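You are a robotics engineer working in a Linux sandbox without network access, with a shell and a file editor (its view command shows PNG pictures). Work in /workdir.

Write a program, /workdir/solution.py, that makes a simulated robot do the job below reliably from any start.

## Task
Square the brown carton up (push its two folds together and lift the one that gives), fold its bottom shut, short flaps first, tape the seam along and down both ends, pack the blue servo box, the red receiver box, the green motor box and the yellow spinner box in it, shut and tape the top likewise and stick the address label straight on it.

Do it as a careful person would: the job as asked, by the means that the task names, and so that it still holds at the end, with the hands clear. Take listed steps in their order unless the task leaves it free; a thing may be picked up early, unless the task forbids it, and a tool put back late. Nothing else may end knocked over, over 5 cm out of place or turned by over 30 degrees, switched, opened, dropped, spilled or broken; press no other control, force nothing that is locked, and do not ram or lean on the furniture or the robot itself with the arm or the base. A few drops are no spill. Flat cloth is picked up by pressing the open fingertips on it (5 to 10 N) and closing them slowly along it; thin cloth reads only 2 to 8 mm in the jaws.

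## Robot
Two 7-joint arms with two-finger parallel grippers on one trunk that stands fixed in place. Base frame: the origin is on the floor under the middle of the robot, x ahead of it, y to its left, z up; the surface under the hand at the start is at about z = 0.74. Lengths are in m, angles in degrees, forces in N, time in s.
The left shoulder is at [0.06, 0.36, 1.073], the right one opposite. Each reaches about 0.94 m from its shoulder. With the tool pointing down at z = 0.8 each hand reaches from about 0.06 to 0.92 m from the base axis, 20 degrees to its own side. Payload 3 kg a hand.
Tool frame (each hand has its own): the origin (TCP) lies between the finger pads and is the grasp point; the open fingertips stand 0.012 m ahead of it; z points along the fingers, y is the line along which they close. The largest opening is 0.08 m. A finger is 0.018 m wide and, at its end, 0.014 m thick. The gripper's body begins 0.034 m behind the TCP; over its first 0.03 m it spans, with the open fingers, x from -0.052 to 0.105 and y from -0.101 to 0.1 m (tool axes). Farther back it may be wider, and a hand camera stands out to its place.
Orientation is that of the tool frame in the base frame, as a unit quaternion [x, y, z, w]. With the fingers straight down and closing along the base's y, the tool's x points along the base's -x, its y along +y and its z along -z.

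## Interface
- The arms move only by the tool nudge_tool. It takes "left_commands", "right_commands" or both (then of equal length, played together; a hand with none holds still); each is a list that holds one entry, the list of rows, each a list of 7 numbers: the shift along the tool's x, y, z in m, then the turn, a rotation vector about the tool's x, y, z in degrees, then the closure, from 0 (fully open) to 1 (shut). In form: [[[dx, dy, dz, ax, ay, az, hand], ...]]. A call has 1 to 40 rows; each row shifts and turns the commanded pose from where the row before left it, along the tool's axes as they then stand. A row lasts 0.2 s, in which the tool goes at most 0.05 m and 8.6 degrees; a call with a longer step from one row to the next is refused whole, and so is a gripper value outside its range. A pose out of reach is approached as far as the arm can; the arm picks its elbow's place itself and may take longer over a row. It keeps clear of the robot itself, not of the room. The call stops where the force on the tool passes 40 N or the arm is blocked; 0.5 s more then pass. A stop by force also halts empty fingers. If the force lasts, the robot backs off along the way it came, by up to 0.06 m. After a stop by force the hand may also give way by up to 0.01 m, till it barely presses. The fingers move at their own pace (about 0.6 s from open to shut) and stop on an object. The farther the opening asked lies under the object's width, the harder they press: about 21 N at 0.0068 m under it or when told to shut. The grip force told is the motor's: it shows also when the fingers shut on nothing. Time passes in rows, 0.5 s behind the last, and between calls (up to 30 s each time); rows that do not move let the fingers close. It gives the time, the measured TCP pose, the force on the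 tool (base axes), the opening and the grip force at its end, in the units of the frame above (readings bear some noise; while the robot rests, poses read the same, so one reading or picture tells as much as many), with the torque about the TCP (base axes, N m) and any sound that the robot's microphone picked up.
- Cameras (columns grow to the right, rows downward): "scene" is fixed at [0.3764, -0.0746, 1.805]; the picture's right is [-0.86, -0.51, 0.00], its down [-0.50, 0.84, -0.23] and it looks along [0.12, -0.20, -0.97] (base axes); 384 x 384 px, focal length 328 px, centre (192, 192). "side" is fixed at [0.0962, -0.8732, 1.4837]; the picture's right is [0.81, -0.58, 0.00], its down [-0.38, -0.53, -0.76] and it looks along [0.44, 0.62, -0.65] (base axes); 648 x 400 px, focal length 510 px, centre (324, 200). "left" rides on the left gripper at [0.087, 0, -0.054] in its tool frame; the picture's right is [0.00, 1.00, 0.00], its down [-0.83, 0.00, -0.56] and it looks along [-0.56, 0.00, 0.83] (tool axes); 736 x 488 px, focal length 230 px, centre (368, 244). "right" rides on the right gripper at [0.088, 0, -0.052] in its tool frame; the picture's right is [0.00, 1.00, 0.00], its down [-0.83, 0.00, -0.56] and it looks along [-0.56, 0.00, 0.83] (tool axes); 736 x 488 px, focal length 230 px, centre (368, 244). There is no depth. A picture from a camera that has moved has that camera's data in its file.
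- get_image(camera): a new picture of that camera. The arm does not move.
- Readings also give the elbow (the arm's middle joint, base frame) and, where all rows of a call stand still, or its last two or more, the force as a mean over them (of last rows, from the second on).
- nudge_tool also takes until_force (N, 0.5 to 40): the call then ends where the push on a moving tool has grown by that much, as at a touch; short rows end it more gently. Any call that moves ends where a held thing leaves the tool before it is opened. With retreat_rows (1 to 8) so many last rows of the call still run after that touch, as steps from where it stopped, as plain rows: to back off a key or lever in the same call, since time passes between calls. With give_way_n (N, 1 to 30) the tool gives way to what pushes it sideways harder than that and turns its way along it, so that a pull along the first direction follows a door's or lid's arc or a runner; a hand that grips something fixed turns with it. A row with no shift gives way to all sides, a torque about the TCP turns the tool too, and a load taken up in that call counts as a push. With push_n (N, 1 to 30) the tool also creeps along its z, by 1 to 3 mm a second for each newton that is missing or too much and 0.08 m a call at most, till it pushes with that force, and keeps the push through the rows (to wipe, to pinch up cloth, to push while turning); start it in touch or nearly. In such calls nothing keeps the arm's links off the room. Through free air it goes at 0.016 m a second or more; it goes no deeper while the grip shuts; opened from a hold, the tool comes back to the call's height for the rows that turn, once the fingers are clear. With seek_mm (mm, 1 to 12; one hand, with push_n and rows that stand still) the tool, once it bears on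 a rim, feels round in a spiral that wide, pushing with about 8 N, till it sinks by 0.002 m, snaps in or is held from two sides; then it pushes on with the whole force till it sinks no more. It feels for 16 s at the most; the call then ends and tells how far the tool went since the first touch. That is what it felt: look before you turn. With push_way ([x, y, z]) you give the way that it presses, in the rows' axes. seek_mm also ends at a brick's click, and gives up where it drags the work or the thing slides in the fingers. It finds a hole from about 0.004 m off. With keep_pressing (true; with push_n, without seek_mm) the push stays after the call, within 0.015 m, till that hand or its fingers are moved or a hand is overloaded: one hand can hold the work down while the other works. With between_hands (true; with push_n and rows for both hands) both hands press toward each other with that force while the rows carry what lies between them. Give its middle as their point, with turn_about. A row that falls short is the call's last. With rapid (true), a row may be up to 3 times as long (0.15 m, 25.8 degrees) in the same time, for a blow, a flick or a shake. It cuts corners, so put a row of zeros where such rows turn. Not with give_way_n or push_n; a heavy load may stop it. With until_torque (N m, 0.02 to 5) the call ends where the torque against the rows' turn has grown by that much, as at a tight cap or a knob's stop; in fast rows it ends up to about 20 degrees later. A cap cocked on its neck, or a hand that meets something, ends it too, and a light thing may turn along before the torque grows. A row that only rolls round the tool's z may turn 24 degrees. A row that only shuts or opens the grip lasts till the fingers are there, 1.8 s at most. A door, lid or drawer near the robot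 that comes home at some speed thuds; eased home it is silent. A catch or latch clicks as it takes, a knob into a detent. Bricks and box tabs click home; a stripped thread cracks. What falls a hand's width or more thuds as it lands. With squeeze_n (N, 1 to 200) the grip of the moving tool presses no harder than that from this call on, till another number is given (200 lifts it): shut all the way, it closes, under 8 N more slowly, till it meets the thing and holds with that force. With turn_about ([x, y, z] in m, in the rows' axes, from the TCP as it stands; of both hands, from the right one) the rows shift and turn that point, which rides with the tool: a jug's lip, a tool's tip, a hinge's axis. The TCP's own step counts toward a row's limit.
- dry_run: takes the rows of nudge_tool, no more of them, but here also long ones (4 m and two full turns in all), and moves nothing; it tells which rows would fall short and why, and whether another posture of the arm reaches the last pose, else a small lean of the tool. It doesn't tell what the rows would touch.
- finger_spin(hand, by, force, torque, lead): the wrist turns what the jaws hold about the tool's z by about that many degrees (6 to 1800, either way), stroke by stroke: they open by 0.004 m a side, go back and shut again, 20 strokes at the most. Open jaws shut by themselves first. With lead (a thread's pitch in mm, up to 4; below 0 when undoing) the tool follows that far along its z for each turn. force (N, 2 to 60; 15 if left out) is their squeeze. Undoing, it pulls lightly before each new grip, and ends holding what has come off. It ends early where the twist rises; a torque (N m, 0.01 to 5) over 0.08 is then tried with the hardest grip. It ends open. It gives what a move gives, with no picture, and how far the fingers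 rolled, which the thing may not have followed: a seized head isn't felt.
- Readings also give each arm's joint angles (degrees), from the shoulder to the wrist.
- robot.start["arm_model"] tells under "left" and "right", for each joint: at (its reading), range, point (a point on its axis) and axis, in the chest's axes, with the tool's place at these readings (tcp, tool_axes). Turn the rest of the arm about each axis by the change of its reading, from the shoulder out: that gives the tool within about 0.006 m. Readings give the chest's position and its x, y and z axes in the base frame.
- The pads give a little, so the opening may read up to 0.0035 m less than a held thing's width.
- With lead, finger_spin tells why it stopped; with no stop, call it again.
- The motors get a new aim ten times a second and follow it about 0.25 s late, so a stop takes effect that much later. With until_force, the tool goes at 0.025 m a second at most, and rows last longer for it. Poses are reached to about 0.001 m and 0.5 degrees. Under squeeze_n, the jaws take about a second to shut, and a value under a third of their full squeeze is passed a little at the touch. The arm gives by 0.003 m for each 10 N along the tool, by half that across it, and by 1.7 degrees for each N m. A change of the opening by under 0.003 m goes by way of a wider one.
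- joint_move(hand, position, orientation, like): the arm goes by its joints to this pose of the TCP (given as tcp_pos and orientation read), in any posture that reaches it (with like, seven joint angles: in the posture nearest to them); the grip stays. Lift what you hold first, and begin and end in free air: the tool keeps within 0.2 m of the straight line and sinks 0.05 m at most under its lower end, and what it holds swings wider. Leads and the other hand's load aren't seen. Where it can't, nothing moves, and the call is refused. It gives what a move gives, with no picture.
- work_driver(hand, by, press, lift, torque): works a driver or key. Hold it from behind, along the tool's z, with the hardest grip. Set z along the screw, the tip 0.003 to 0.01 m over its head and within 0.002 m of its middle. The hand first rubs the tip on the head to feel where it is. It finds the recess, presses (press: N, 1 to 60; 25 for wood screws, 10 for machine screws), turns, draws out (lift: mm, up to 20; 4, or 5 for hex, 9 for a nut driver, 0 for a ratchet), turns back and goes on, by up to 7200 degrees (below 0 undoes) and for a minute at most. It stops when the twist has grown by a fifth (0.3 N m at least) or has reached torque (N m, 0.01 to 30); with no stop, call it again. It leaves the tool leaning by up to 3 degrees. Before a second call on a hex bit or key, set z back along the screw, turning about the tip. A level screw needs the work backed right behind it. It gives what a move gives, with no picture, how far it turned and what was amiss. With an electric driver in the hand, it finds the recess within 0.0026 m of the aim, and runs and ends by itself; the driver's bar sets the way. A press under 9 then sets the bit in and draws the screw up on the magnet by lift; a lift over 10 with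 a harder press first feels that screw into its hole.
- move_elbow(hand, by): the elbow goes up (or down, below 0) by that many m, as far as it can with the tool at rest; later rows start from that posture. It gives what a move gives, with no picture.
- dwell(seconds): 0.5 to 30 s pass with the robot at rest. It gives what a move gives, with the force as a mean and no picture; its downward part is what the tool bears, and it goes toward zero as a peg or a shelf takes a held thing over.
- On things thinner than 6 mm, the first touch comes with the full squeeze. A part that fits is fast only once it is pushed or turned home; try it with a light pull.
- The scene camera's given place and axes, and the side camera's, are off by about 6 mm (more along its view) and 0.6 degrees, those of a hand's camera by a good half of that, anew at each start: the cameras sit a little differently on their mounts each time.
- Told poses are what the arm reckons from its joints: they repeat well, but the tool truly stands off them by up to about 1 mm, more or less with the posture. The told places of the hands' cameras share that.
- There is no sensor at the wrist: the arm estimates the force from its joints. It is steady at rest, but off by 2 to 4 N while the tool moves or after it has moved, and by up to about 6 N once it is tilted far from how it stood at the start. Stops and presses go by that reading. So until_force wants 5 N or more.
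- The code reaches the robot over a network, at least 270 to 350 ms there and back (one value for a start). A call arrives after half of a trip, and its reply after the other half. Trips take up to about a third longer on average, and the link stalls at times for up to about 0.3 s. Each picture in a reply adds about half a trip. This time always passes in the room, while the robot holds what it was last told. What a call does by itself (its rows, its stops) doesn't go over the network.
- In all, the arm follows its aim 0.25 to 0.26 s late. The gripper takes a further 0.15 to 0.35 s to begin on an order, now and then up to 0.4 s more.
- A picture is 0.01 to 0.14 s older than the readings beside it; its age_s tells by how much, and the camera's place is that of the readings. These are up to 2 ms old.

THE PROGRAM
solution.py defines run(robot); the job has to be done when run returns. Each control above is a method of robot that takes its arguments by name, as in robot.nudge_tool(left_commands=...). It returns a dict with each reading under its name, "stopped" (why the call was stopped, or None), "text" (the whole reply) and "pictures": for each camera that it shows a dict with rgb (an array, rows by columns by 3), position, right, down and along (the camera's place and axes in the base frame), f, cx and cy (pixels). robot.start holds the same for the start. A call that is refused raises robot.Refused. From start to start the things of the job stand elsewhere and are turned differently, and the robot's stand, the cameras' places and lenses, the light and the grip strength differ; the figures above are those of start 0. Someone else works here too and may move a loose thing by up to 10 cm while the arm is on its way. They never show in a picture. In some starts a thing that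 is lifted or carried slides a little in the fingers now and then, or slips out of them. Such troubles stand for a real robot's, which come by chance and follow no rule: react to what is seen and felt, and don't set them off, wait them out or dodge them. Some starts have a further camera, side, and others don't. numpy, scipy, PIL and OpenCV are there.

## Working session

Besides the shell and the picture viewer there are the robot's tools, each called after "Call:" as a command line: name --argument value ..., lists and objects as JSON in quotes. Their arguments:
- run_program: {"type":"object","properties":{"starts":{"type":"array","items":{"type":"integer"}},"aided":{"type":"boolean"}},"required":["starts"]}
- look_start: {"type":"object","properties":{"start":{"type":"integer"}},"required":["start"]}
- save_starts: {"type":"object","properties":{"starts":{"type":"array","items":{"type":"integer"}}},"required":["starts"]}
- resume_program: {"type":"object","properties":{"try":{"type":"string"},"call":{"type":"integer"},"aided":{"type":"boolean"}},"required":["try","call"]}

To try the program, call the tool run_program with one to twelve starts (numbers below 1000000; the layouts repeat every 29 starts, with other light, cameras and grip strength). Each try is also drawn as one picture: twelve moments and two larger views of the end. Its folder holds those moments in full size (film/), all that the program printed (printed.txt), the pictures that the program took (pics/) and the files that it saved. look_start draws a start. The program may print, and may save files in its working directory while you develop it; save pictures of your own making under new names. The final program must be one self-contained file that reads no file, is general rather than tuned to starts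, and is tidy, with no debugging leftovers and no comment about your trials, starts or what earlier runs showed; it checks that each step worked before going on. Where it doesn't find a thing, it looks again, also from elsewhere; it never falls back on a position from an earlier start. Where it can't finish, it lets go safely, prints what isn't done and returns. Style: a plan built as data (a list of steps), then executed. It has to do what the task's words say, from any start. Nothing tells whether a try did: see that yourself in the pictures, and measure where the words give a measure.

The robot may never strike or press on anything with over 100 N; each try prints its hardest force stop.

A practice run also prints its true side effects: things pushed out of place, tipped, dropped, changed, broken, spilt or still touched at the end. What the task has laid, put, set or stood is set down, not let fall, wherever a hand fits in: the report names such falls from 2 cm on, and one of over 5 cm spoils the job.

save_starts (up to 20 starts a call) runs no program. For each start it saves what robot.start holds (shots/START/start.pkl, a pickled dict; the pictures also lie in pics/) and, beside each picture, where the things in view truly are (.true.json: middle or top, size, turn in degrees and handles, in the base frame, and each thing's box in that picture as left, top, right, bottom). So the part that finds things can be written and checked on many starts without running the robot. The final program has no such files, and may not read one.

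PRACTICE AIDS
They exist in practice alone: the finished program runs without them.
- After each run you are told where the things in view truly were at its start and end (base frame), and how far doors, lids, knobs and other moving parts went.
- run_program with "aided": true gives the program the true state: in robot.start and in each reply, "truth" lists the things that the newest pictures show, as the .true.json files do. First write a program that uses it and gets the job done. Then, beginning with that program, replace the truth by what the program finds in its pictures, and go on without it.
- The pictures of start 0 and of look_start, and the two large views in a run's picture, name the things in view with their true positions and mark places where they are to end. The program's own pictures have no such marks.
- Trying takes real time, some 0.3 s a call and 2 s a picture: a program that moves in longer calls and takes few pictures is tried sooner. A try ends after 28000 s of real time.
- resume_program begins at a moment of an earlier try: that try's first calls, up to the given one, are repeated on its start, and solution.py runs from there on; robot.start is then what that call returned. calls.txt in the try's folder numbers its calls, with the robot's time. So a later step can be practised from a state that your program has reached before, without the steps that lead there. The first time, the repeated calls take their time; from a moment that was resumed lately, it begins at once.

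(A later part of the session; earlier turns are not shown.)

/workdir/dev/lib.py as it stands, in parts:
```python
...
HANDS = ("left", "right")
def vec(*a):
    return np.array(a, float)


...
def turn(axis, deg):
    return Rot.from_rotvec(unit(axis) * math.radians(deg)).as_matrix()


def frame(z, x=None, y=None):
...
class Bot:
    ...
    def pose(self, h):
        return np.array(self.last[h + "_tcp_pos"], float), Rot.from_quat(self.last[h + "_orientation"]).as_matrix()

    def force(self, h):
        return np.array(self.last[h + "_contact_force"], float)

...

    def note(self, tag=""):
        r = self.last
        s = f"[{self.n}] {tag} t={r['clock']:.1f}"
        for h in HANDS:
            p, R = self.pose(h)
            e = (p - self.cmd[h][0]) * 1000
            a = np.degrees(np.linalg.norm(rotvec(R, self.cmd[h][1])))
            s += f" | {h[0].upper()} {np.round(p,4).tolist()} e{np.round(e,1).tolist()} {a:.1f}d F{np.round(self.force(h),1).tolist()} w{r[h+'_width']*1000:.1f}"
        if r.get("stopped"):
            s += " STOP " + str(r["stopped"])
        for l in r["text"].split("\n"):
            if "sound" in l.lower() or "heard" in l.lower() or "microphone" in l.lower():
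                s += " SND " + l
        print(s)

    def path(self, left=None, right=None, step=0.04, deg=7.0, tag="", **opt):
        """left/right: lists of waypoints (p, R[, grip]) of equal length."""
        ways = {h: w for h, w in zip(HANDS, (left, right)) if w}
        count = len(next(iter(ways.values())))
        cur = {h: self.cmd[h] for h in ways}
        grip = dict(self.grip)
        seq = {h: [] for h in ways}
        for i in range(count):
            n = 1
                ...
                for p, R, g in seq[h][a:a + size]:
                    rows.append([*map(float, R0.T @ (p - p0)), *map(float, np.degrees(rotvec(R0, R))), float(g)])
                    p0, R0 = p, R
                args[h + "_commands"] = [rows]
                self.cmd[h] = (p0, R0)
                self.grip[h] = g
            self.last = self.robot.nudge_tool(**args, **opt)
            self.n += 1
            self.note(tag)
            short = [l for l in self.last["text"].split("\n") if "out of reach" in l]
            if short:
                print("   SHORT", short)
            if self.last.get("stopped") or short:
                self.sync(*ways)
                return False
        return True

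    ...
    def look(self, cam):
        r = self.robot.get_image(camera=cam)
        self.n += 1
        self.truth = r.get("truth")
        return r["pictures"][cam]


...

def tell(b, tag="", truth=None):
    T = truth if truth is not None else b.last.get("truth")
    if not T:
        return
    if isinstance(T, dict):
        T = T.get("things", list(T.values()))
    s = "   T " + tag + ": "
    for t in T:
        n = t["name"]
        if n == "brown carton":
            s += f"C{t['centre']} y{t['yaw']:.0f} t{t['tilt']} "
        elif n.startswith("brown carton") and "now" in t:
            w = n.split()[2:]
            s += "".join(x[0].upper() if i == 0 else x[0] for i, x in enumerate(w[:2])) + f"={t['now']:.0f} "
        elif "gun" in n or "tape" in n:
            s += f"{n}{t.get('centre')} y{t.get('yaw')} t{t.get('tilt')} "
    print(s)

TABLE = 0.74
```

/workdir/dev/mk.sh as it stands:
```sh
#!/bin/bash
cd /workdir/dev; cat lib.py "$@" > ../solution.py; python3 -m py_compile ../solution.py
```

Call:
run_program --starts '[10]' --aided true

```text
start 10: the program ran to its end; ended at 19 s after 14 calls; force stops 1, the hardest at 42 N; side effects: none; picture: runs/005_start10/film.png
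truly, at the start (base frame, m): brown carton middle [0.538, -0.269, 0.742], turned -90.0 degrees; blue servo box middle [0.733, -0.023, 0.754], turned -156.0 degrees; brown carton inside top [0.494, -0.269, 0.818], turned -90.0 degrees; red receiver box middle [0.469, -0.076, 0.752], turned -161.0 degrees; green motor box middle [0.393, -0.022, 0.76], turned -1.0 degrees; yellow spinner box middle [0.595, -0.012, 0.758], turned 171.0 degrees; address label middle [0.743, -0.144, 0.815], turned -90.0 degrees; brown carton back bottom flap middle [0.449, -0.419, 0.751], turned to 0.0 degrees (shut 90.0, open 0.0); brown carton back wall middle [0.538, -0.419, 0.751], turned to 178.0 degrees (shut 90.0, open 0.0); brown carton back top flap middle [0.627, -0.419, 0.751], turned to 0.0 degrees (shut 90.0, open 0.0); grey sock middle [0.705, 0.126, 0.771], its own corners (two of the hem, then the upper outer ends) [[0.659, 0.146, 0.743], [0.695, 0.106, 0.754], [0.713, 0.134, 0.741], [0.73, 0.181, 0.742]], the middle of its top edge [0.713, 0.139, 0.83], 22% lying open; red tape gun middle [0.582, -0.66, 0.769], turned 10.0 degrees; grey sock middle [0.561, 0.13, 0.769], its own corners (two of the hem, then the upper outer ends) [[0.535, 0.095, 0.745], [0.59, 0.147, 0.749], [0.548, 0.166, 0.75], [0.593, 0.171, 0.75]], the middle of its top edge [0.559, 0.091, 0.775], 21% lying open; brown carton front bottom flap middle [0.449, -0.269, 0.742], turned to 0.0 degrees (shut 90.0, open 0.0); brown carton left bottom flap middle [0.453, -0.239, 0.748], turned to 0.0 degrees (shut 90.0, open 0.0); brown carton left wall middle [0.538, -0.239, 0.748], turned to 2.0 degrees (shut 90.0, open 0.0)
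truly, at the end (base frame, m): brown carton middle [0.54, -0.27, 0.742], turned -90.0 degrees; blue servo box middle [0.733, -0.023, 0.754], turned -156.0 degrees; brown carton inside top [0.495, -0.27, 0.818], turned -90.0 degrees; red receiver box middle [0.469, -0.076, 0.752], turned -161.0 degrees; green motor box middle [0.393, -0.022, 0.76], turned -1.0 degrees; yellow spinner box middle [0.595, -0.012, 0.758], turned 171.0 degrees; address label middle [0.743, -0.144, 0.815], turned -90.0 degrees; brown carton right wall middle [0.539, -0.45, 0.744], turned to 2.0 degrees (shut 90.0, open 0.0); brown carton left wall middle [0.54, -0.24, 0.748], turned to 2.0 degrees (shut 90.0, open 0.0); brown carton back wall middle [0.539, -0.42, 0.751], turned to 178.0 degrees (shut 90.0, open 0.0); brown carton left bottom flap middle [0.455, -0.239, 0.748], turned to 0.0 degrees (shut 90.0, open 0.0); brown carton right bottom flap middle [0.454, -0.45, 0.744], turned to -0.0 degrees (shut 90.0, open 0.0); brown carton right top flap middle [0.624, -0.451, 0.744], turned to -0.0 degrees (shut 90.0, open 0.0); red tape gun middle [0.582, -0.66, 0.769], turned 10.0 degrees; brown carton left top flap middle [0.625, -0.241, 0.748], turned to 0.0 degrees (shut 90.0, open 0.0); brown carton back bottom flap middle [0.45, -0.419, 0.751], turned to 0.0 degrees (shut 90.0, open 0.0)
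truly, parts that move: brown carton back bottom flap turns from 90 (shut) to 0 (open) degrees: 0 at the start, 0 to 0 on the way, 0 at the end; brown carton back wall turns from 90 (shut) to 0 (open) degrees: 178 at the start, 177.1 to 178 on the way, 178 at the end; brown carton back top flap turns from 90 (shut) to 0 (open) degrees: 0 at the start, 0 to 0 on the way, 0 at the end; brown carton front bottom flap turns from 90 (shut) to 0 (open) degrees: 0 at the start, 0 to 0 on the way, 0 at the end; brown carton left bottom flap turns from 90 (shut) to 0 (open) degrees: 0 at the start, 0 to 0 on the way, 0 at the end; brown carton left wall turns from 90 (shut) to 0 (open) degrees: 2 at the start, 2 to 2.9 on the way, 2 at the end; brown carton left top flap turns from 90 (shut) to 0 (open) degrees: 0 at the start, 0 to 0 on the way, 0 at the end; brown carton front top flap turns from 90 (shut) to 0 (open) degrees: 0 at the start, 0 to 0 on the way, 0 at the end
 -0.4, -0.2] w0.0
   T : C[0.538, -0.269, 0.742] y-90 t0 Lw=2 Bw=178 Lb=0 Lt=0 red tape gun[0.582, -0.66, 0.769] y10.0 t0 Bb=0 Fb=0 Ft=0 Bt=0 
[5] d0.014 t=9.9 | L [0.5394, -0.1561, 0.7538] e[1.4, 0.9, 0.3] 0.4d F[-1.3, 4.9, 0.1] w0.0 | R [0.5377, -0.5332, 0.7531] e[-0.3, -2.2, -0.4] 0.2d F[0.2, -4.0, -0.9] w0.0
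   T : C[0.539, -0.27, 0.742] y-90 t0 Lw=2 Bw=178 Lt=0 Lb=0 red tape gun[0.582, -0.66, 0.769] y10.0 t0 Bb=0 Ft=0 Bt=0 Fb=0 
[6] d0.016 t=10.9 | L [0.5399, -0.1558, 0.7541] e[1.9, 3.2, 0.6] 0.6d F[-2.5, 8.9, 1.6] w0.0 | R [0.5374, -0.5329, 0.7534] e[-0.6, -3.9, -0.1] 0.4d F[0.6, -7.2, -0.9] w0.0
   T : C[0.539, -0.27, 0.742] y-90 t0 Lw=2 Bw=178 Lt=0 Lb=0 red tape gun[0.582, -0.66, 0.769] y10.0 t0 Bb=0 Ft=0 Bt=0 Fb=0 
[7] d0.018 t=12.0 | L [0.5399, -0.1558, 0.7542] e[1.9, 5.2, 0.7] 0.7d F[-2.2, 12.6, 1.9] w0.0 | R [0.5375, -0.5328, 0.7534] e[-0.5, -5.8, -0.1] 0.5d F[0.3, -10.6, -0.4] w0.0
   T : C[0.539, -0.27, 0.742] y-90 t0 Lw=2 Bw=178 Lt=0 Lb=0 red tape gun[0.582, -0.66, 0.769] y10.0 t0 Bb=0 Ft=0 Bt=0 Fb=0 
[8] d0.021 t=13.3 | L [0.5407, -0.1563, 0.7539] e[2.7, 7.7, 0.4] 0.9d F[-4.5, 20.5, 5.7] w0.0 | R [0.5378, -0.5332, 0.7541] e[-0.2, -9.2, 0.6] 0.8d F[1.4, -18.6, -0.2] w0.0
   T : C[0.54, -0.27, 0.742] y-90 t0 Lw=2 Bw=178 Lt=0 Lb=0 red tape gun[0.582, -0.66, 0.769] y10.0 t0 Bb=0 Ft=0 Fb=0 Bt=0 
[9] d0.025 t=14.5 | L [0.542, -0.1568, 0.7539] e[4.0, 11.2, 0.4] 1.2d F[-4.8, 29.5, 7.4] w0.0 | R [0.538, -0.5332, 0.7554] e[0.0, -13.2, 1.9] 1.2d F[0.0, -28.4, 0.2] w0.0
   T : C[0.541, -0.27, 0.742] y-91 t0 Lw=3 Bw=177 Lt=0 Lb=0 red tape gun[0.582, -0.66, 0.769] y10.0 t0 Bb=0 Ft=0 Fb=0 Bt=0 
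[10] d0.03 t=16.1 | L [0.5432, -0.1565, 0.7541] e[5.2, 16.5, 0.6] 1.9d F[-0.8, 2.5, 1.1] w13.9 | R [0.5377, -0.5335, 0.7561] e[-0.3, -18.5, 2.6] 1.5d F[0.7, -1.8, -0.7] w0.0 STOP stopped in row 3 (left hand): the force on the tool passed its limit at 42 N (the readings are from after the stop); the commanded pose is now the measured one
   T : C[0.537, -0.27, 0.742] y-90 t0 Lw=2 Lt=0 Bw=178 Lb=0 red tape gun[0.582, -0.66, 0.769] y10.0 t0 Ft=0 Bb=0 Bt=0 Fb=0 
   T : C[0.54, -0.27, 0.742] y-90 t0 Lw=2 Rw=2 Bw=178 Lt=0 Rb=-0 Rt=-0 Lb=0 red tape gun[0.582, -0.66, 0.769] y10.0 t0 Ft=0 
[14]  t=19.2 | L [0.5374, -0.1427, 0.7529] e[-0.6, 0.3, -0.6] 0.3d F[-0.3, 0.5, 0.3] w0.0 | R [0.5378, -0.544, 0.753] e[-0.2, 1.0, -0.5] 0.2d F[0.1, 2.3, 0.2] w0.0
   T : C[0.54, -0.27, 0.742] y-90 t0 Rw=2 Lw=2 Bw=178 Rb=-0 Lb=0 Rt=-0 red tape gun[0.582, -0.66, 0.769] y10.0 t0 Lt=0 Bb=0
```

```bash
cd /workdir/dev; python3 - <<'E'
s=open('lib.py').read()
a=s.index('    def note(self'); b=s.index('    def path(self')
s=s[:a]+'''    def note(self, tag="", hands=HANDS):
        r = self.last
        f = lambda v, k=1, d=0: ",".join(f"{x*k:.{d}f}" for x in v)
        s = f"[{self.n}]{tag} t{r['clock']:.0f}"
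        for h in hands:
            p, R = self.pose(h)
            s += f" |{h[0].upper()} {f(p,1000)} e{f(p - self.cmd[h][0],1000)} F{f(self.force(h))} w{r[h+'_width']*1000:.1f}"
        if r.get("stopped"):
            s += " STOP " + str(r["stopped"])[:110]
        for l in r["text"].split("\\n"):
            if "sound" in l.lower() or "heard" in l.lower() or "microphone" in l.lower():
                s += " SND " + l
        print(s)

'''+s[b:]
s=s.replace("self.note(tag)","self.note(tag, ways)")
s=s.replace('''            s += f"{n}{t.get('centre')} y{t.get('yaw')} t{t.get('tilt')} "''','''            s += f"G{t.get('centre')} y{t.get('yaw')} t{t.get('tilt')} " if gun else ""''').replace('truth=None):','truth=None, gun=False):')
s=s.replace('''    for t in T:
        n = t["name"]''','''    for t in sorted(T, key=lambda t: t["name"]):
        n = t["name"]''')
open('lib.py','w').write(s)
E
cat > e2.py <<'E'

def run(robot):
    b = Bot(robot)
    RL = frame(-Z, x=Y); RR = frame(-Z, x=-Y)
    pl = vec(0.538,-0.164+0.009+0.012, TABLE+0.012+0.0015); pr = vec(0.538,-0.524-0.009-0.012, TABLE+0.012+0.0015)
    b.path(left=[(pl+Z*0.12,RL,1)], right=[(pr+Z*0.12,RR,1)])
    b.path(left=[(pl+Z*0.01,RL,1),(pl,RL,1)], right=[(pr+Z*0.01,RR,1),(pr,RR,1)],step=0.02)
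    d=0.016
    b.path(left=[(pl-Y*d,RL,1)], right=[(pr+Y*d,RR,1)],step=0.003,tag=f'd{d}')
    def arc(a):
        a=math.radians(a); return pr+Y*d+vec(0,0.15*(1-math.cos(a)),0.15*math.sin(a))
    a0=0
    for a in [4,10,20,30,45]:
        b.path(right=[(arc(t),RR) for t in np.linspace(a0,a,5)[1:]],tag=f'a{a}'); a0=a
        tell(b)
    b.look('side'); tell(b,'',b.truth)
    b.path(right=[(arc(45)-Y*0.06,RR)],step=0.005); tell(b)
    b.last=robot.dwell(seconds=5); tell(b)
    b.look('side')
E
./mk.sh e2.py
```

```text
(no output)
```

Call:
run_program --starts '[10]' --aided true

```text
start 10: the program ran to its end; ended at 26 s after 12 calls; force stops 1, the hardest at 44 N; side effects: none; picture: runs/006_start10/film.png
truly, at the start (base frame, m): brown carton middle [0.538, -0.269, 0.742], turned -90.0 degrees; blue servo box middle [0.733, -0.023, 0.754], turned -156.0 degrees; brown carton inside top [0.494, -0.269, 0.818], turned -90.0 degrees; red receiver box middle [0.469, -0.076, 0.752], turned -161.0 degrees; green motor box middle [0.393, -0.022, 0.76], turned -1.0 degrees; yellow spinner box middle [0.595, -0.012, 0.758], turned 171.0 degrees; address label middle [0.743, -0.144, 0.815], turned -90.0 degrees; brown carton back bottom flap middle [0.449, -0.419, 0.751], turned to 0.0 degrees (shut 90.0, open 0.0); brown carton back wall middle [0.538, -0.419, 0.751], turned to 178.0 degrees (shut 90.0, open 0.0); brown carton back top flap middle [0.627, -0.419, 0.751], turned to 0.0 degrees (shut 90.0, open 0.0); grey sock middle [0.705, 0.126, 0.771], its own corners (two of the hem, then the upper outer ends) [[0.659, 0.146, 0.743], [0.695, 0.106, 0.754], [0.713, 0.134, 0.741], [0.73, 0.181, 0.742]], the middle of its top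 edge [0.713, 0.139, 0.83], 22% lying open; red tape gun middle [0.582, -0.66, 0.769], turned 10.0 degrees; grey sock middle [0.561, 0.13, 0.769], its own corners (two of the hem, then the upper outer ends) [[0.535, 0.095, 0.745], [0.59, 0.147, 0.749], [0.548, 0.166, 0.75], [0.593, 0.171, 0.75]], the middle of its top edge [0.559, 0.091, 0.775], 21% lying open; brown carton front bottom flap middle [0.449, -0.269, 0.742], turned to 0.0 degrees (shut 90.0, open 0.0); brown carton left bottom flap middle [0.453, -0.239, 0.748], turned to 0.0 degrees (shut 90.0, open 0.0); brown carton left wall middle [0.538, -0.239, 0.748], turned to 2.0 degrees (shut 90.0, open 0.0)
truly, at the end (base frame, m): brown carton middle [0.541, -0.262, 0.742], turned -90.0 degrees; blue servo box middle [0.733, -0.023, 0.754], turned -156.0 degrees; brown carton inside top [0.496, -0.262, 0.819], turned -90.0 degrees; red receiver box middle [0.469, -0.076, 0.752], turned -161.0 degrees; green motor box middle [0.393, -0.022, 0.76], turned -1.0 degrees; yellow spinner box middle [0.595, -0.012, 0.758], turned 171.0 degrees; address label middle [0.743, -0.144, 0.815], turned -90.0 degrees; brown carton left wall middle [0.541, -0.232, 0.748], turned to 2.0 degrees (shut 90.0, open 0.0); brown carton left top flap middle [0.626, -0.232, 0.748], turned to 0.1 degrees (shut 90.0, open 0.0); brown carton left bottom flap middle [0.456, -0.232, 0.748], turned to 0.1 degrees (shut 90.0, open 0.0); brown carton front top flap middle [0.63, -0.262, 0.742], turned to -0.0 degrees (shut 90.0, open 0.0); brown carton front bottom flap middle [0.452, -0.262, 0.742], turned to -0.0 degrees (shut 90.0, open 0.0); brown carton right wall middle [0.541, -0.442, 0.744], turned to 2.0 degrees (shut 90.0,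 open 0.0); red tape gun middle [0.582, -0.66, 0.769], turned 10.0 degrees; brown carton back wall middle [0.541, -0.412, 0.751], turned to 178.0 degrees (shut 90.0, open 0.0); brown carton right bottom flap middle [0.456, -0.442, 0.744], turned to 0.1 degrees (shut 90.0, open 0.0)
truly, parts that move: brown carton back bottom flap turns from 90 (shut) to 0 (open) degrees: 0 at the start, 0 to 0.3 on the way, 0.3 at the end; brown carton back wall turns from 90 (shut) to 0 (open) degrees: 178 at the start, 178 to 178 on the way, 178 at the end; brown carton back top flap turns from 90 (shut) to 0 (open) degrees: 0 at the start, 0 to 0.3 on the way, 0.3 at the end; brown carton front bottom flap turns from 90 (shut) to 0 (open) degrees: 0 at the start, -0.2 to 0 on the way, -0 at the end; brown carton left bottom flap turns from 90 (shut) to 0 (open) degrees: 0 at the start, 0 to 0.1 on the way, 0.1 at the end; brown carton left wall turns from 90 (shut) to 0 (open) degrees: 2 at the start, 2 to 2 on the way, 2 at the end; brown carton left top flap turns from 90 (shut) to 0 (open) degrees: 0 at the start, 0 to 0.1 on the way, 0.1 at the end; brown carton front top flap turns from 90 (shut) to 0 (open) degrees: 0 at the start, -0.1 to 0 on the way, -0 at the end
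[1] t3 |L 538,-143,874 e0,-0,0 F0,0,2 w0.0 |R 538,-546,872 e0,-1,-1 F1,1,0 w0.0
[2] t6 |L 538,-143,754 e0,0,0 F-2,-1,1 w0.0 |R 538,-546,752 e0,-1,-1 F1,1,0 w0.0
[3]d0.016 t8 |L 540,-156,754 e2,3,0 F-2,9,1 w0.0 |R 537,-533,753 e-1,-4,-0 F1,-9,-1 w0.0
[4]a4 t10 |R 538,-533,764 e-0,-4,0 F0,-8,-1 w0.0
   T : C[0.539, -0.269, 0.745] y-90 t2 Bb=0 Bt=0 Bw=178 Fb=0 Ft=0 Lb=0 Lt=0 Lw=2 
[5]a10 t11 |R 538,-531,780 e-0,-5,1 F0,-9,-0 w0.0
   T : C[0.539, -0.269, 0.75] y-90 t4 Bb=0 Bt=0 Bw=178 Fb=0 Ft=0 Lb=0 Lt=0 Lw=2 
[6]a20 t13 |R 538,-527,806 e-0,-7,1 F0,-15,1 w0.0
   T : C[0.539, -0.267, 0.757] y-90 t8 Bb=0 Bt=0 Bw=178 Fb=0 Ft=0 Lb=0 Lt=0 Lw=2 
[7]a30 t14 |R 538,-519,831 e-0,-10,3 F-0,-23,4 w0.0
   T : C[0.539, -0.263, 0.765] y-90 t13 Bb=0 Bt=0 Bw=178 Fb=-0 Ft=0 Lb=0 Lt=0 Lw=2 
[8]a45 t16 |R 540,-504,863 e2,-19,3 F-0,-0,1 w14.1 STOP stopped in row 4 (right hand): the force on the tool passed its limit at 44 N (the readings are from after the
   T : C[0.541, -0.262, 0.742] y-90 t0 Bb=0 Bt=0 Bw=178 Fb=-0 Ft=-0 Lb=0 Lt=0 Lw=2 
   T : C[0.541, -0.262, 0.742] y-90 t0 Bb=0 Bt=0 Bw=178 Fb=-0 Ft=-0 Lb=0 Lt=0 Lw=2 
[10] t19 |R 537,-546,859 e-1,-1,-0 F-0,2,1 w0.0
   T : C[0.541, -0.262, 0.742] y-90 t0 Bb=0 Bt=0 Bw=178 Fb=-0 Ft=-0 Lb=0 Lt=0 Lw=2 
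   T : C[0.541, -0.262, 0.742] y-90 t0 Bb=0 Bt=0 Bw=178 Fb=-0 Ft=-0 Lb=0 Lt=0 Lw=2
```

```bash
cd /workdir/dev; cat > e2.py <<'E'

def run(robot):
    b = Bot(robot)
    RL = frame(-Z, x=Y); RR = frame(-Z, x=-Y)
    pl = vec(0.538,-0.164+0.009+0.012, TABLE+0.012+0.0015); pr = vec(0.538,-0.524-0.009-0.012, TABLE+0.012+0.0015)
    b.path(left=[(pl+Z*0.12,RL,1)], right=[(pr+Z*0.12,RR,1)])
    b.path(left=[(pl+Z*0.01,RL,1),(pl,RL,1)], right=[(pr+Z*0.01,RR,1),(pr,RR,1)],step=0.02)
    for zl,zr in [(0,0.02),(0.02,0)]:
        d=0.016
        b.path(left=[(pl-Y*d,RL,1)], right=[(pr+Y*d,RR,1)],step=0.003,tag=f'd{d}')
        b.path(left=[(pl-Y*d+Z*zl,RL,1)], right=[(pr+Y*d+Z*zr,RR,1)],step=0.003,tag=f'lift')
        tell(b)
        for d in [0.019,0.022,0.025,0.027]:
            b.path(left=[(pl-Y*d+Z*zl,RL,1)], right=[(pr+Y*d+Z*zr,RR,1)],step=0.001,tag=f'd{d}')
            tell(b)
        d=0.016
        b.path(left=[(pl-Y*d+Z*zl,RL,1),(pl-Y*d,RL,1),(pl,RL)], right=[(pr+Y*d+Z*zr,RR,1),(pr+Y*d,RR,1),(pr,RR)],step=0.005,tag=f'back')
        tell(b)
E
./mk.sh e2.py
```

```text
(no output)
```

Call:
run_program --starts '[10]' --aided true

```text
start 10: the program ran to its end; ended at 32 s after 16 calls; force stops 0; side effects: none; picture: runs/007_start10/film.png
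truly, at the start (base frame, m): brown carton middle [0.538, -0.269, 0.742], turned -90.0 degrees; blue servo box middle [0.733, -0.023, 0.754], turned -156.0 degrees; brown carton inside top [0.494, -0.269, 0.818], turned -90.0 degrees; red receiver box middle [0.469, -0.076, 0.752], turned -161.0 degrees; green motor box middle [0.393, -0.022, 0.76], turned -1.0 degrees; yellow spinner box middle [0.595, -0.012, 0.758], turned 171.0 degrees; address label middle [0.743, -0.144, 0.815], turned -90.0 degrees; brown carton back bottom flap middle [0.449, -0.419, 0.751], turned to 0.0 degrees (shut 90.0, open 0.0); brown carton back wall middle [0.538, -0.419, 0.751], turned to 178.0 degrees (shut 90.0, open 0.0); brown carton back top flap middle [0.627, -0.419, 0.751], turned to 0.0 degrees (shut 90.0, open 0.0); grey sock middle [0.705, 0.126, 0.771], its own corners (two of the hem, then the upper outer ends) [[0.659, 0.146, 0.743], [0.695, 0.106, 0.754], [0.713, 0.134, 0.741], [0.73, 0.181, 0.742]], the middle of its top edge [0.713, 0.139, 0.83], 22% lying open; red tape gun middle [0.582, -0.66, 0.769], turned 10.0 degrees; grey sock middle [0.561, 0.13, 0.769], its own corners (two of the hem, then the upper outer ends) [[0.535, 0.095, 0.745], [0.59, 0.147, 0.749], [0.548, 0.166, 0.75], [0.593, 0.171, 0.75]], the middle of its top edge [0.559, 0.091, 0.775], 21% lying open; brown carton front bottom flap middle [0.449, -0.269, 0.742], turned to 0.0 degrees (shut 90.0, open 0.0); brown carton left bottom flap middle [0.453, -0.239, 0.748], turned to 0.0 degrees (shut 90.0, open 0.0); brown carton left wall middle [0.538, -0.239, 0.748], turned to 2.0 degrees (shut 90.0, open 0.0)
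truly, at the end (base frame, m): brown carton middle [0.538, -0.269, 0.742], turned -90.0 degrees; blue servo box middle [0.733, -0.023, 0.754], turned -156.0 degrees; brown carton inside top [0.493, -0.269, 0.818], turned -90.0 degrees; red receiver box middle [0.469, -0.076, 0.752], turned -161.0 degrees; green motor box middle [0.393, -0.022, 0.76], turned -1.0 degrees; yellow spinner box middle [0.595, -0.012, 0.758], turned 171.0 degrees; address label middle [0.743, -0.144, 0.815], turned -90.0 degrees; brown carton left wall middle [0.538, -0.239, 0.748], turned to 2.0 degrees (shut 90.0, open 0.0); brown carton right wall middle [0.538, -0.449, 0.744], turned to 2.0 degrees (shut 90.0, open 0.0); brown carton back wall middle [0.538, -0.419, 0.751], turned to 178.0 degrees (shut 90.0, open 0.0); brown carton left top flap middle [0.623, -0.239, 0.748], turned to 0.0 degrees (shut 90.0, open 0.0); red tape gun middle [0.582, -0.66, 0.769], turned 10.0 degrees; brown carton right bottom flap middle [0.453, -0.449, 0.744], turned to -0.0 degrees (shut 90.0, open 0.0); brown carton left bottom flap middle [0.453, -0.239, 0.748], turned to 0.0 degrees (shut 90.0, open 0.0); brown carton right top flap middle [0.623, -0.449, 0.744], turned to -0.0 degrees (shut 90.0, open 0.0); brown carton front top flap middle [0.627, -0.269, 0.742], turned to 0.0 degrees (shut 90.0, open 0.0)
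truly, parts that move: brown carton back bottom flap turns from 90 (shut) to 0 (open) degrees: 0 at the start, 0 to 0 on the way, 0 at the end; brown carton back wall turns from 90 (shut) to 0 (open) degrees: 178 at the start, 168.6 to 178 on the way, 178 at the end; brown carton back top flap turns from 90 (shut) to 0 (open) degrees: 0 at the start, 0 to 0 on the way, 0 at the end; brown carton front bottom flap turns from 90 (shut) to 0 (open) degrees: 0 at the start, 0 to 0 on the way, 0 at the end; brown carton left bottom flap turns from 90 (shut) to 0 (open) degrees: 0 at the start, 0 to 0 on the way, 0 at the end; brown carton left wall turns from 90 (shut) to 0 (open) degrees: 2 at the start, 2 to 11.4 on the way, 2 at the end; brown carton left top flap turns from 90 (shut) to 0 (open) degrees: 0 at the start, 0 to 0 on the way, 0 at the end; brown carton front top flap turns from 90 (shut) to 0 (open) degrees: 0 at the start, 0 to 0 on the way, 0 at the end
[1] t3 |L 538,-143,874 e0,0,1 F-0,0,2 w0.0 |R 538,-545,873 e-0,-0,-1 F0,2,0 w0.0
[2] t6 |L 538,-143,753 e0,-0,-0 F-2,1,2 w0.0 |R 538,-545,754 e-1,-0,0 F1,0,1 w0.0
[3]d0.016 t8 |L 540,-156,754 e2,3,0 F-3,8,2 w0.0 |R 537,-533,753 e-1,-4,-0 F1,-8,-1 w0.0
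[4]lift t10 |L 540,-156,754 e2,3,0 F-1,8,1 w0.0 |R 537,-532,774 e-1,-3,1 F0,-6,-1 w0.0
   T : C[0.539, -0.27, 0.748] y-90 t3 Bb=0 Bt=0 Bw=178 Fb=0 Ft=0 Lb=0 Lt=0 Lw=2 
[5]d0.019 t11 |L 540,-157,754 e2,5,0 F-4,15,4 w0.0 |R 537,-532,774 e-1,-6,0 F0,-12,-1 w0.0
   T : C[0.539, -0.27, 0.748] y-90 t3 Bb=0 Bt=0 Bw=178 Fb=0 Ft=0 Lb=0 Lt=0 Lw=2 
[6]d0.022 t13 |L 540,-157,754 e2,8,0 F-5,22,6 w0.0 |R 537,-532,775 e-1,-9,2 F1,-20,-0 w0.0
   T : C[0.539, -0.27, 0.748] y-90 t4 Bb=0 Bt=0 Bw=178 Fb=0 Ft=0 Lb=0 Lt=0 Lw=2 
[7]d0.025 t14 |L 541,-157,754 e3,11,0 F-5,29,7 w0.0 |R 538,-532,776 e-1,-12,3 F0,-26,1 w0.0
   T : C[0.54, -0.271, 0.742] y-90 t0 Bb=0 Bt=0 Bw=169 Fb=0 Ft=0 Lb=0 Lt=0 Lw=11 
[8]d0.027 t16 |L 542,-158,754 e4,12,0 F-5,32,8 w0.0 |R 537,-532,777 e-1,-14,4 F1,-29,3 w0.0
   T : C[0.541, -0.271, 0.742] y-91 t0 Bb=0 Bt=0 Bw=169 Fb=0 Ft=0 Lb=0 Lt=0 Lw=11 
[9]back t19 |L 538,-144,754 e0,-1,0 F-1,-0,1 w0.0 |R 538,-544,753 e-1,1,-0 F-0,1,0 w0.0
   T : C[0.538, -0.269, 0.742] y-90 t0 Bb=0 Bt=0 Bw=178 Fb=0 Ft=0 Lb=0 Lt=0 Lw=2 
[10]d0.016 t21 |L 540,-156,754 e2,3,0 F-1,10,4 w0.0 |R 538,-533,754 e-0,-4,0 F-1,-8,-1 w0.0
[11]lift t23 |L 539,-156,772 e1,3,-1 F-2,8,-2 w0.0 |R 538,-532,753 e-0,-3,-0 F-0,-8,-2 w0.0
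   T : C[0.539, -0.269, 0.755] y-90 t3 Bb=0 Bt=0 Bw=178 Fb=0 Ft=0 Lb=0 Lt=0 Lw=2 
[12]d0.019 t24 |L 541,-156,772 e3,6,-1 F-1,15,-1 w0.0 |R 538,-532,754 e-0,-6,0 F1,-14,-0 w0.0
   T : C[0.54, -0.269, 0.755] y-90 t3 Bb=0 Bt=0 Bw=178 Fb=0 Ft=0 Lb=0 Lt=0 Lw=2 
[13]d0.022 t26 |L 541,-157,772 e3,8,-2 F-1,20,1 w0.0 |R 537,-532,755 e-1,-9,2 F0,-18,-1 w0.0
   T : C[0.54, -0.269, 0.751] y-91 t5 Bb=0 Bt=0 Bw=172 Fb=0 Ft=0 Lb=0 Lt=0 Lw=8 
[14]d0.025 t27 |L 542,-156,771 e4,11,-3 F-1,27,1 w0.0 |R 538,-532,756 e-1,-12,2 F0,-25,-0 w0.0
   T : C[0.541, -0.269, 0.75] y-91 t5 Bb=0 Bt=0 Bw=173 Fb=0 Ft=0 Lb=0 Lt=0 Lw=7 
[15]d0.027 t28 |L 543,-156,770 e5,13,-3 F-2,31,2 w0.0 |R 537,-532,756 e-1,-14,3 F-1,-30,0 w0.0
   T : C[0.541, -0.269, 0.75] y-91 t4 Bb=0 Bt=0 Bw=173 Fb=0 Ft=0 Lb=0 Lt=0 Lw=7 
[16]back t32 |L 539,-143,754 e1,-0,1 F0,1,1 w0.0 |R 537,-545,753 e-1,-0,-0 F1,1,1 w0.0
   T : C[0.538, -0.269, 0.742] y-90 t0 Bb=0 Bt=0 Bw=178 Fb=0 Ft=0 Lb=0 Lt=0 Lw=2
```

```bash
cd /workdir/dev; cat > e2.py <<'E'

def run(robot):
    b = Bot(robot)
    RL = frame(-Z, x=Y); RR = frame(-Z, x=-Y)
    pl = vec(0.538,-0.164+0.009+0.012, TABLE+0.012+0.0015); pr = vec(0.538,-0.524-0.009-0.012, TABLE+0.012+0.0015)
    b.path(left=[(pl+Z*0.12,RL,1)], right=[(pr+Z*0.12,RR,1)])
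    b.path(left=[(pl+Z*0.01,RL,1),(pl,RL,1)], right=[(pr+Z*0.01,RR,1),(pr,RR,1)],step=0.02)
    def arc(a,d):
        a=math.radians(a); return pr+Y*d+vec(0,0.15*(1-math.cos(a)),0.15*math.sin(a))
    def lf(d,t=0):
        R=turn(X,-t)@RL
        tip=pl-Y*d+vec(0,-0.008,-0.012)
        return tip+R@vec(0.008,0,-0.012)+Z*0.016*math.sin(math.radians(t)),R
    d=0.016
    b.path(left=[lf(d)], right=[(arc(0,d),RR)],step=0.003)
    b.path(left=[lf(d),lf(0.026)], right=[(arc(10,d),RR),(arc(10,0.026),RR)],step=0.003)
    tell(b)
    b.path(left=[lf(0.022),lf(0.017),lf(0.016),lf(0.015)], right=[(arc(15,0.022),RR),(arc(20,0.017),RR),(arc(25,0.016),RR),(arc(30,0.015),RR)],step=0.005)
    tell(b)
    a0=30
    for a,t in [(45,10),(60,25),(75,28),(90,28)]:
        b.path(left=[lf(0.014,t)],right=[(arc(a0,0.014),RR)],tag='tilt')
        b.path(right=[(arc(t,0.014),RR) for t in np.linspace(a0,a,5)[1:]],tag=f'a{a}'); a0=a
        tell(b)
    b.look('side'); b.look('scene')
    b.path(right=[(arc(t,0.014),RR) for t in np.linspace(90,60,10)[1:]],tag=f'back'); tell(b)
    b.look('side')
E
./mk.sh e2.py
```

```text
(no output)
```

Call:
run_program --starts '[10]' --aided true

```text
start 10: the program ran to its end; ended at 31 s after 17 calls; force stops 1, the hardest at 40 N; side effects: none; picture: runs/008_start10/film.png
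truly, at the start (base frame, m): brown carton middle [0.538, -0.269, 0.742], turned -90.0 degrees; blue servo box middle [0.733, -0.023, 0.754], turned -156.0 degrees; brown carton inside top [0.494, -0.269, 0.818], turned -90.0 degrees; red receiver box middle [0.469, -0.076, 0.752], turned -161.0 degrees; green motor box middle [0.393, -0.022, 0.76], turned -1.0 degrees; yellow spinner box middle [0.595, -0.012, 0.758], turned 171.0 degrees; address label middle [0.743, -0.144, 0.815], turned -90.0 degrees; brown carton back bottom flap middle [0.449, -0.419, 0.751], turned to 0.0 degrees (shut 90.0, open 0.0); brown carton back wall middle [0.538, -0.419, 0.751], turned to 178.0 degrees (shut 90.0, open 0.0); brown carton back top flap middle [0.627, -0.419, 0.751], turned to 0.0 degrees (shut 90.0, open 0.0); grey sock middle [0.705, 0.126, 0.771], its own corners (two of the hem, then the upper outer ends) [[0.659, 0.146, 0.743], [0.695, 0.106, 0.754], [0.713, 0.134, 0.741], [0.73, 0.181, 0.742]], the middle of its top edge [0.713, 0.139, 0.83], 22% lying open; red tape gun middle [0.582, -0.66, 0.769], turned 10.0 degrees; grey sock middle [0.561, 0.13, 0.769], its own corners (two of the hem, then the upper outer ends) [[0.535, 0.095, 0.745], [0.59, 0.147, 0.749], [0.548, 0.166, 0.75], [0.593, 0.171, 0.75]], the middle of its top edge [0.559, 0.091, 0.775], 21% lying open; brown carton front bottom flap middle [0.449, -0.269, 0.742], turned to 0.0 degrees (shut 90.0, open 0.0); brown carton left bottom flap middle [0.453, -0.239, 0.748], turned to 0.0 degrees (shut 90.0, open 0.0); brown carton left wall middle [0.538, -0.239, 0.748], turned to 2.0 degrees (shut 90.0, open 0.0)
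truly, at the end (base frame, m): brown carton middle [0.538, -0.28, 0.742], turned -90.0 degrees; blue servo box middle [0.733, -0.023, 0.754], turned -156.0 degrees; brown carton inside top [0.494, -0.28, 0.818], turned -90.0 degrees; red receiver box middle [0.469, -0.076, 0.752], turned -161.0 degrees; green motor box middle [0.393, -0.022, 0.76], turned -1.0 degrees; yellow spinner box middle [0.595, -0.012, 0.758], turned 171.0 degrees; address label middle [0.743, -0.144, 0.815], turned -90.0 degrees; brown carton left wall middle [0.538, -0.25, 0.748], turned to 2.0 degrees (shut 90.0, open 0.0); brown carton left bottom flap middle [0.453, -0.25, 0.748], turned to 0.0 degrees (shut 90.0, open 0.0); brown carton left top flap middle [0.623, -0.249, 0.748], turned to 0.0 degrees (shut 90.0, open 0.0); brown carton back wall middle [0.539, -0.43, 0.751], turned to 178.0 degrees (shut 90.0, open 0.0); brown carton right wall middle [0.54, -0.46, 0.744], turned to 2.0 degrees (shut 90.0, open 0.0); brown carton front bottom flap middle [0.449, -0.28, 0.742], turned to 0.1 degrees (shut 90.0, open 0.0); brown carton front top flap middle [0.627, -0.279, 0.742], turned to 0.3 degrees (shut 90.0, open 0.0); brown carton back bottom flap middle [0.45, -0.43, 0.751], turned to 0.1 degrees (shut 90.0, open 0.0); brown carton right bottom flap middle [0.455, -0.46, 0.744], turned to -0.0 degrees (shut 90.0, open 0.0)
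truly, parts that move: brown carton back bottom flap turns from 90 (shut) to 0 (open) degrees: 0 at the start, 0 to 0.1 on the way, 0.1 at the end; brown carton back wall turns from 90 (shut) to 0 (open) degrees: 178 at the start, 175.6 to 178 on the way, 178 at the end; brown carton back top flap turns from 90 (shut) to 0 (open) degrees: 0 at the start, 0 to 0 on the way, 0 at the end; brown carton front bottom flap turns from 90 (shut) to 0 (open) degrees: 0 at the start, 0 to 0.1 on the way, 0.1 at the end; brown carton left bottom flap turns from 90 (shut) to 0 (open) degrees: 0 at the start, 0 to 0 on the way, 0 at the end; brown carton left wall turns from 90 (shut) to 0 (open) degrees: 2 at the start, 2 to 4.4 on the way, 2 at the end; brown carton left top flap turns from 90 (shut) to 0 (open) degrees: 0 at the start, 0 to 0 on the way, 0 at the end; brown carton front top flap turns from 90 (shut) to 0 (open) degrees: 0 at the start, 0 to 0.3 on the way, 0.3 at the end
[1] t3 |L 538,-143,874 e0,0,1 F-0,0,2 w0.0 |R 538,-545,873 e-0,-0,-1 F0,2,0 w0.0
[2] t6 |L 538,-144,754 e0,-1,0 F-2,2,2 w0.0 |R 538,-546,753 e-0,-1,-1 F1,0,1 w0.0
[3] t8 |L 540,-156,754 e2,3,0 F-3,10,2 w0.0 |R 538,-533,754 e-0,-4,0 F1,-9,-1 w0.0
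[4] t11 |L 542,-155,754 e4,14,0 F-1,5,2 w0.0 |R 538,-531,782 e-0,-14,2 F0,-6,-1 w14.1 STOP stopped in row 13 (right hand): the force on the tool passed its limit at 40 N (the readings are from after th
   T : C[0.54, -0.269, 0.745] y-91 t2 Bb=0 Bt=0 Bw=176 Fb=0 Ft=0 Lb=0 Lt=0 Lw=4 
[5] t15 |L 538,-160,753 e-0,-2,-0 F-1,0,1 w0.0 |R 538,-509,829 e0,0,0 F-1,1,-0 w0.0
   T : C[0.538, -0.28, 0.742] y-90 t0 Bb=0 Bt=0 Bw=178 Fb=0 Ft=0 Lb=0 Lt=0 Lw=2 
[6]tilt t16 |L 538,-156,755 e0,-1,0 F-2,0,0 w0.0 |R 538,-509,829 e0,1,0 F-1,1,0 w0.0
[7]a45 t18 |R 538,-487,860 e-0,0,-0 F0,1,0 w0.0
   T : C[0.538, -0.28, 0.742] y-90 t0 Bb=0 Bt=0 Bw=178 Fb=0 Ft=0 Lb=0 Lt=0 Lw=2 
[8]tilt t19 |L 537,-154,756 e-1,-1,-0 F-2,-1,0 w0.0 |R 538,-487,859 e-0,0,-0 F-0,2,1 w0.0
[9]a60 t21 |R 538,-456,884 e-1,0,1 F-0,1,-1 w0.0
   T : C[0.538, -0.28, 0.742] y-90 t0 Bb=0 Bt=0 Bw=178 Fb=0 Ft=0 Lb=0 Lt=0 Lw=2 
[10]tilt t22 |L 537,-153,755 e-1,-1,-1 F-3,-1,0 w0.0 |R 538,-456,884 e-1,-0,1 F-0,0,-0 w0.0
[11]a75 t24 |R 538,-419,899 e0,0,1 F1,1,1 w0.0
   T : C[0.538, -0.28, 0.742] y-90 t0 Bb=0 Bt=0 Bw=178 Fb=0 Ft=0 Lb=0 Lt=0 Lw=2 
[12]tilt t25 |L 537,-153,755 e-1,-1,-1 F-3,-1,-1 w0.0 |R 538,-420,899 e0,0,1 F1,0,1 w0.0
[13]a90 t26 |R 538,-381,904 e0,0,1 F0,-0,0 w0.0
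   T : C[0.538, -0.28, 0.742] y-90 t0 Bb=0 Bt=0 Bw=178 Fb=0 Ft=0 Lb=0 Lt=0 Lw=2 
[16]back t30 |R 538,-455,883 e-0,1,-0 F0,1,0 w0.0
   T : C[0.538, -0.28, 0.742] y-90 t0 Bb=0 Bt=0 Bw=178 Fb=0 Ft=0 Lb=0 Lt=0 Lw=2
```

```bash
cd /workdir/dev; cat > e2.py <<'E'

def run(robot):
    b = Bot(robot)
    RL = frame(-Z, x=Y); RR = turn(X,-12)@frame(-Z, x=-Y)
    fl = vec(0.538,-0.164,TABLE); fr = vec(0.538,-0.524,TABLE)
    def lf(d,t=8,up=0.0005):
        R=turn(X,-t)@RL
        return fl-Y*d+R@vec(0.008,0,-0.012)+Z*(0.016*math.sin(math.radians(t))+up),R
    def arc(a,d,up=0.0):
        a=math.radians(a); return fr+Y*d+vec(0,0.15*(1-math.cos(a)),0.15*math.sin(a))+vec(0,-0.002,0.001+up)+RR@vec(0.008,0,-0.012),RR
    b.path(left=[lf(-0.012,up=0.12)], right=[arc(0,-0.012,0.12)+(1,)])
    b.path(left=[lf(-0.012,up=0.01)+(1,),lf(-0.012)], right=[arc(0,-0.012,0.01),arc(0,-0.012)],step=0.02)
    b.path(left=[lf(0.002)], right=[arc(0,0.002)],step=0.003)
    b.path(right=[arc(6,0.002)],step=0.003); tell(b)
    for d in [0.004,0.006,0.008]:
        b.path(left=[lf(d)], right=[arc(6,d)],step=0.003); tell(b)
    b.path(left=[lf(0.006),lf(0.005),lf(0.004),lf(0.003)], right=[arc(12,0.006),arc(18,0.005),arc(24,0.004),arc(30,0.003)],step=0.005)
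    tell(b)
    a0=30
    for a,t in [(45,10),(60,25),(75,28),(90,28)]:
        b.path(left=[lf(0.002,t)],right=[arc(a0,0.002)],tag='tilt')
        b.path(right=[arc(t,0.002) for t in np.linspace(a0,a,5)[1:]],tag=f'a{a}'); a0=a
        tell(b)
    b.look('side'); b.look('scene')
    b.path(right=[arc(t,0.002) for t in np.linspace(90,60,10)[1:]],tag=f'back'); tell(b)
    b.look('side')
E
./mk.sh e2.py
```

```text
(no output)
```

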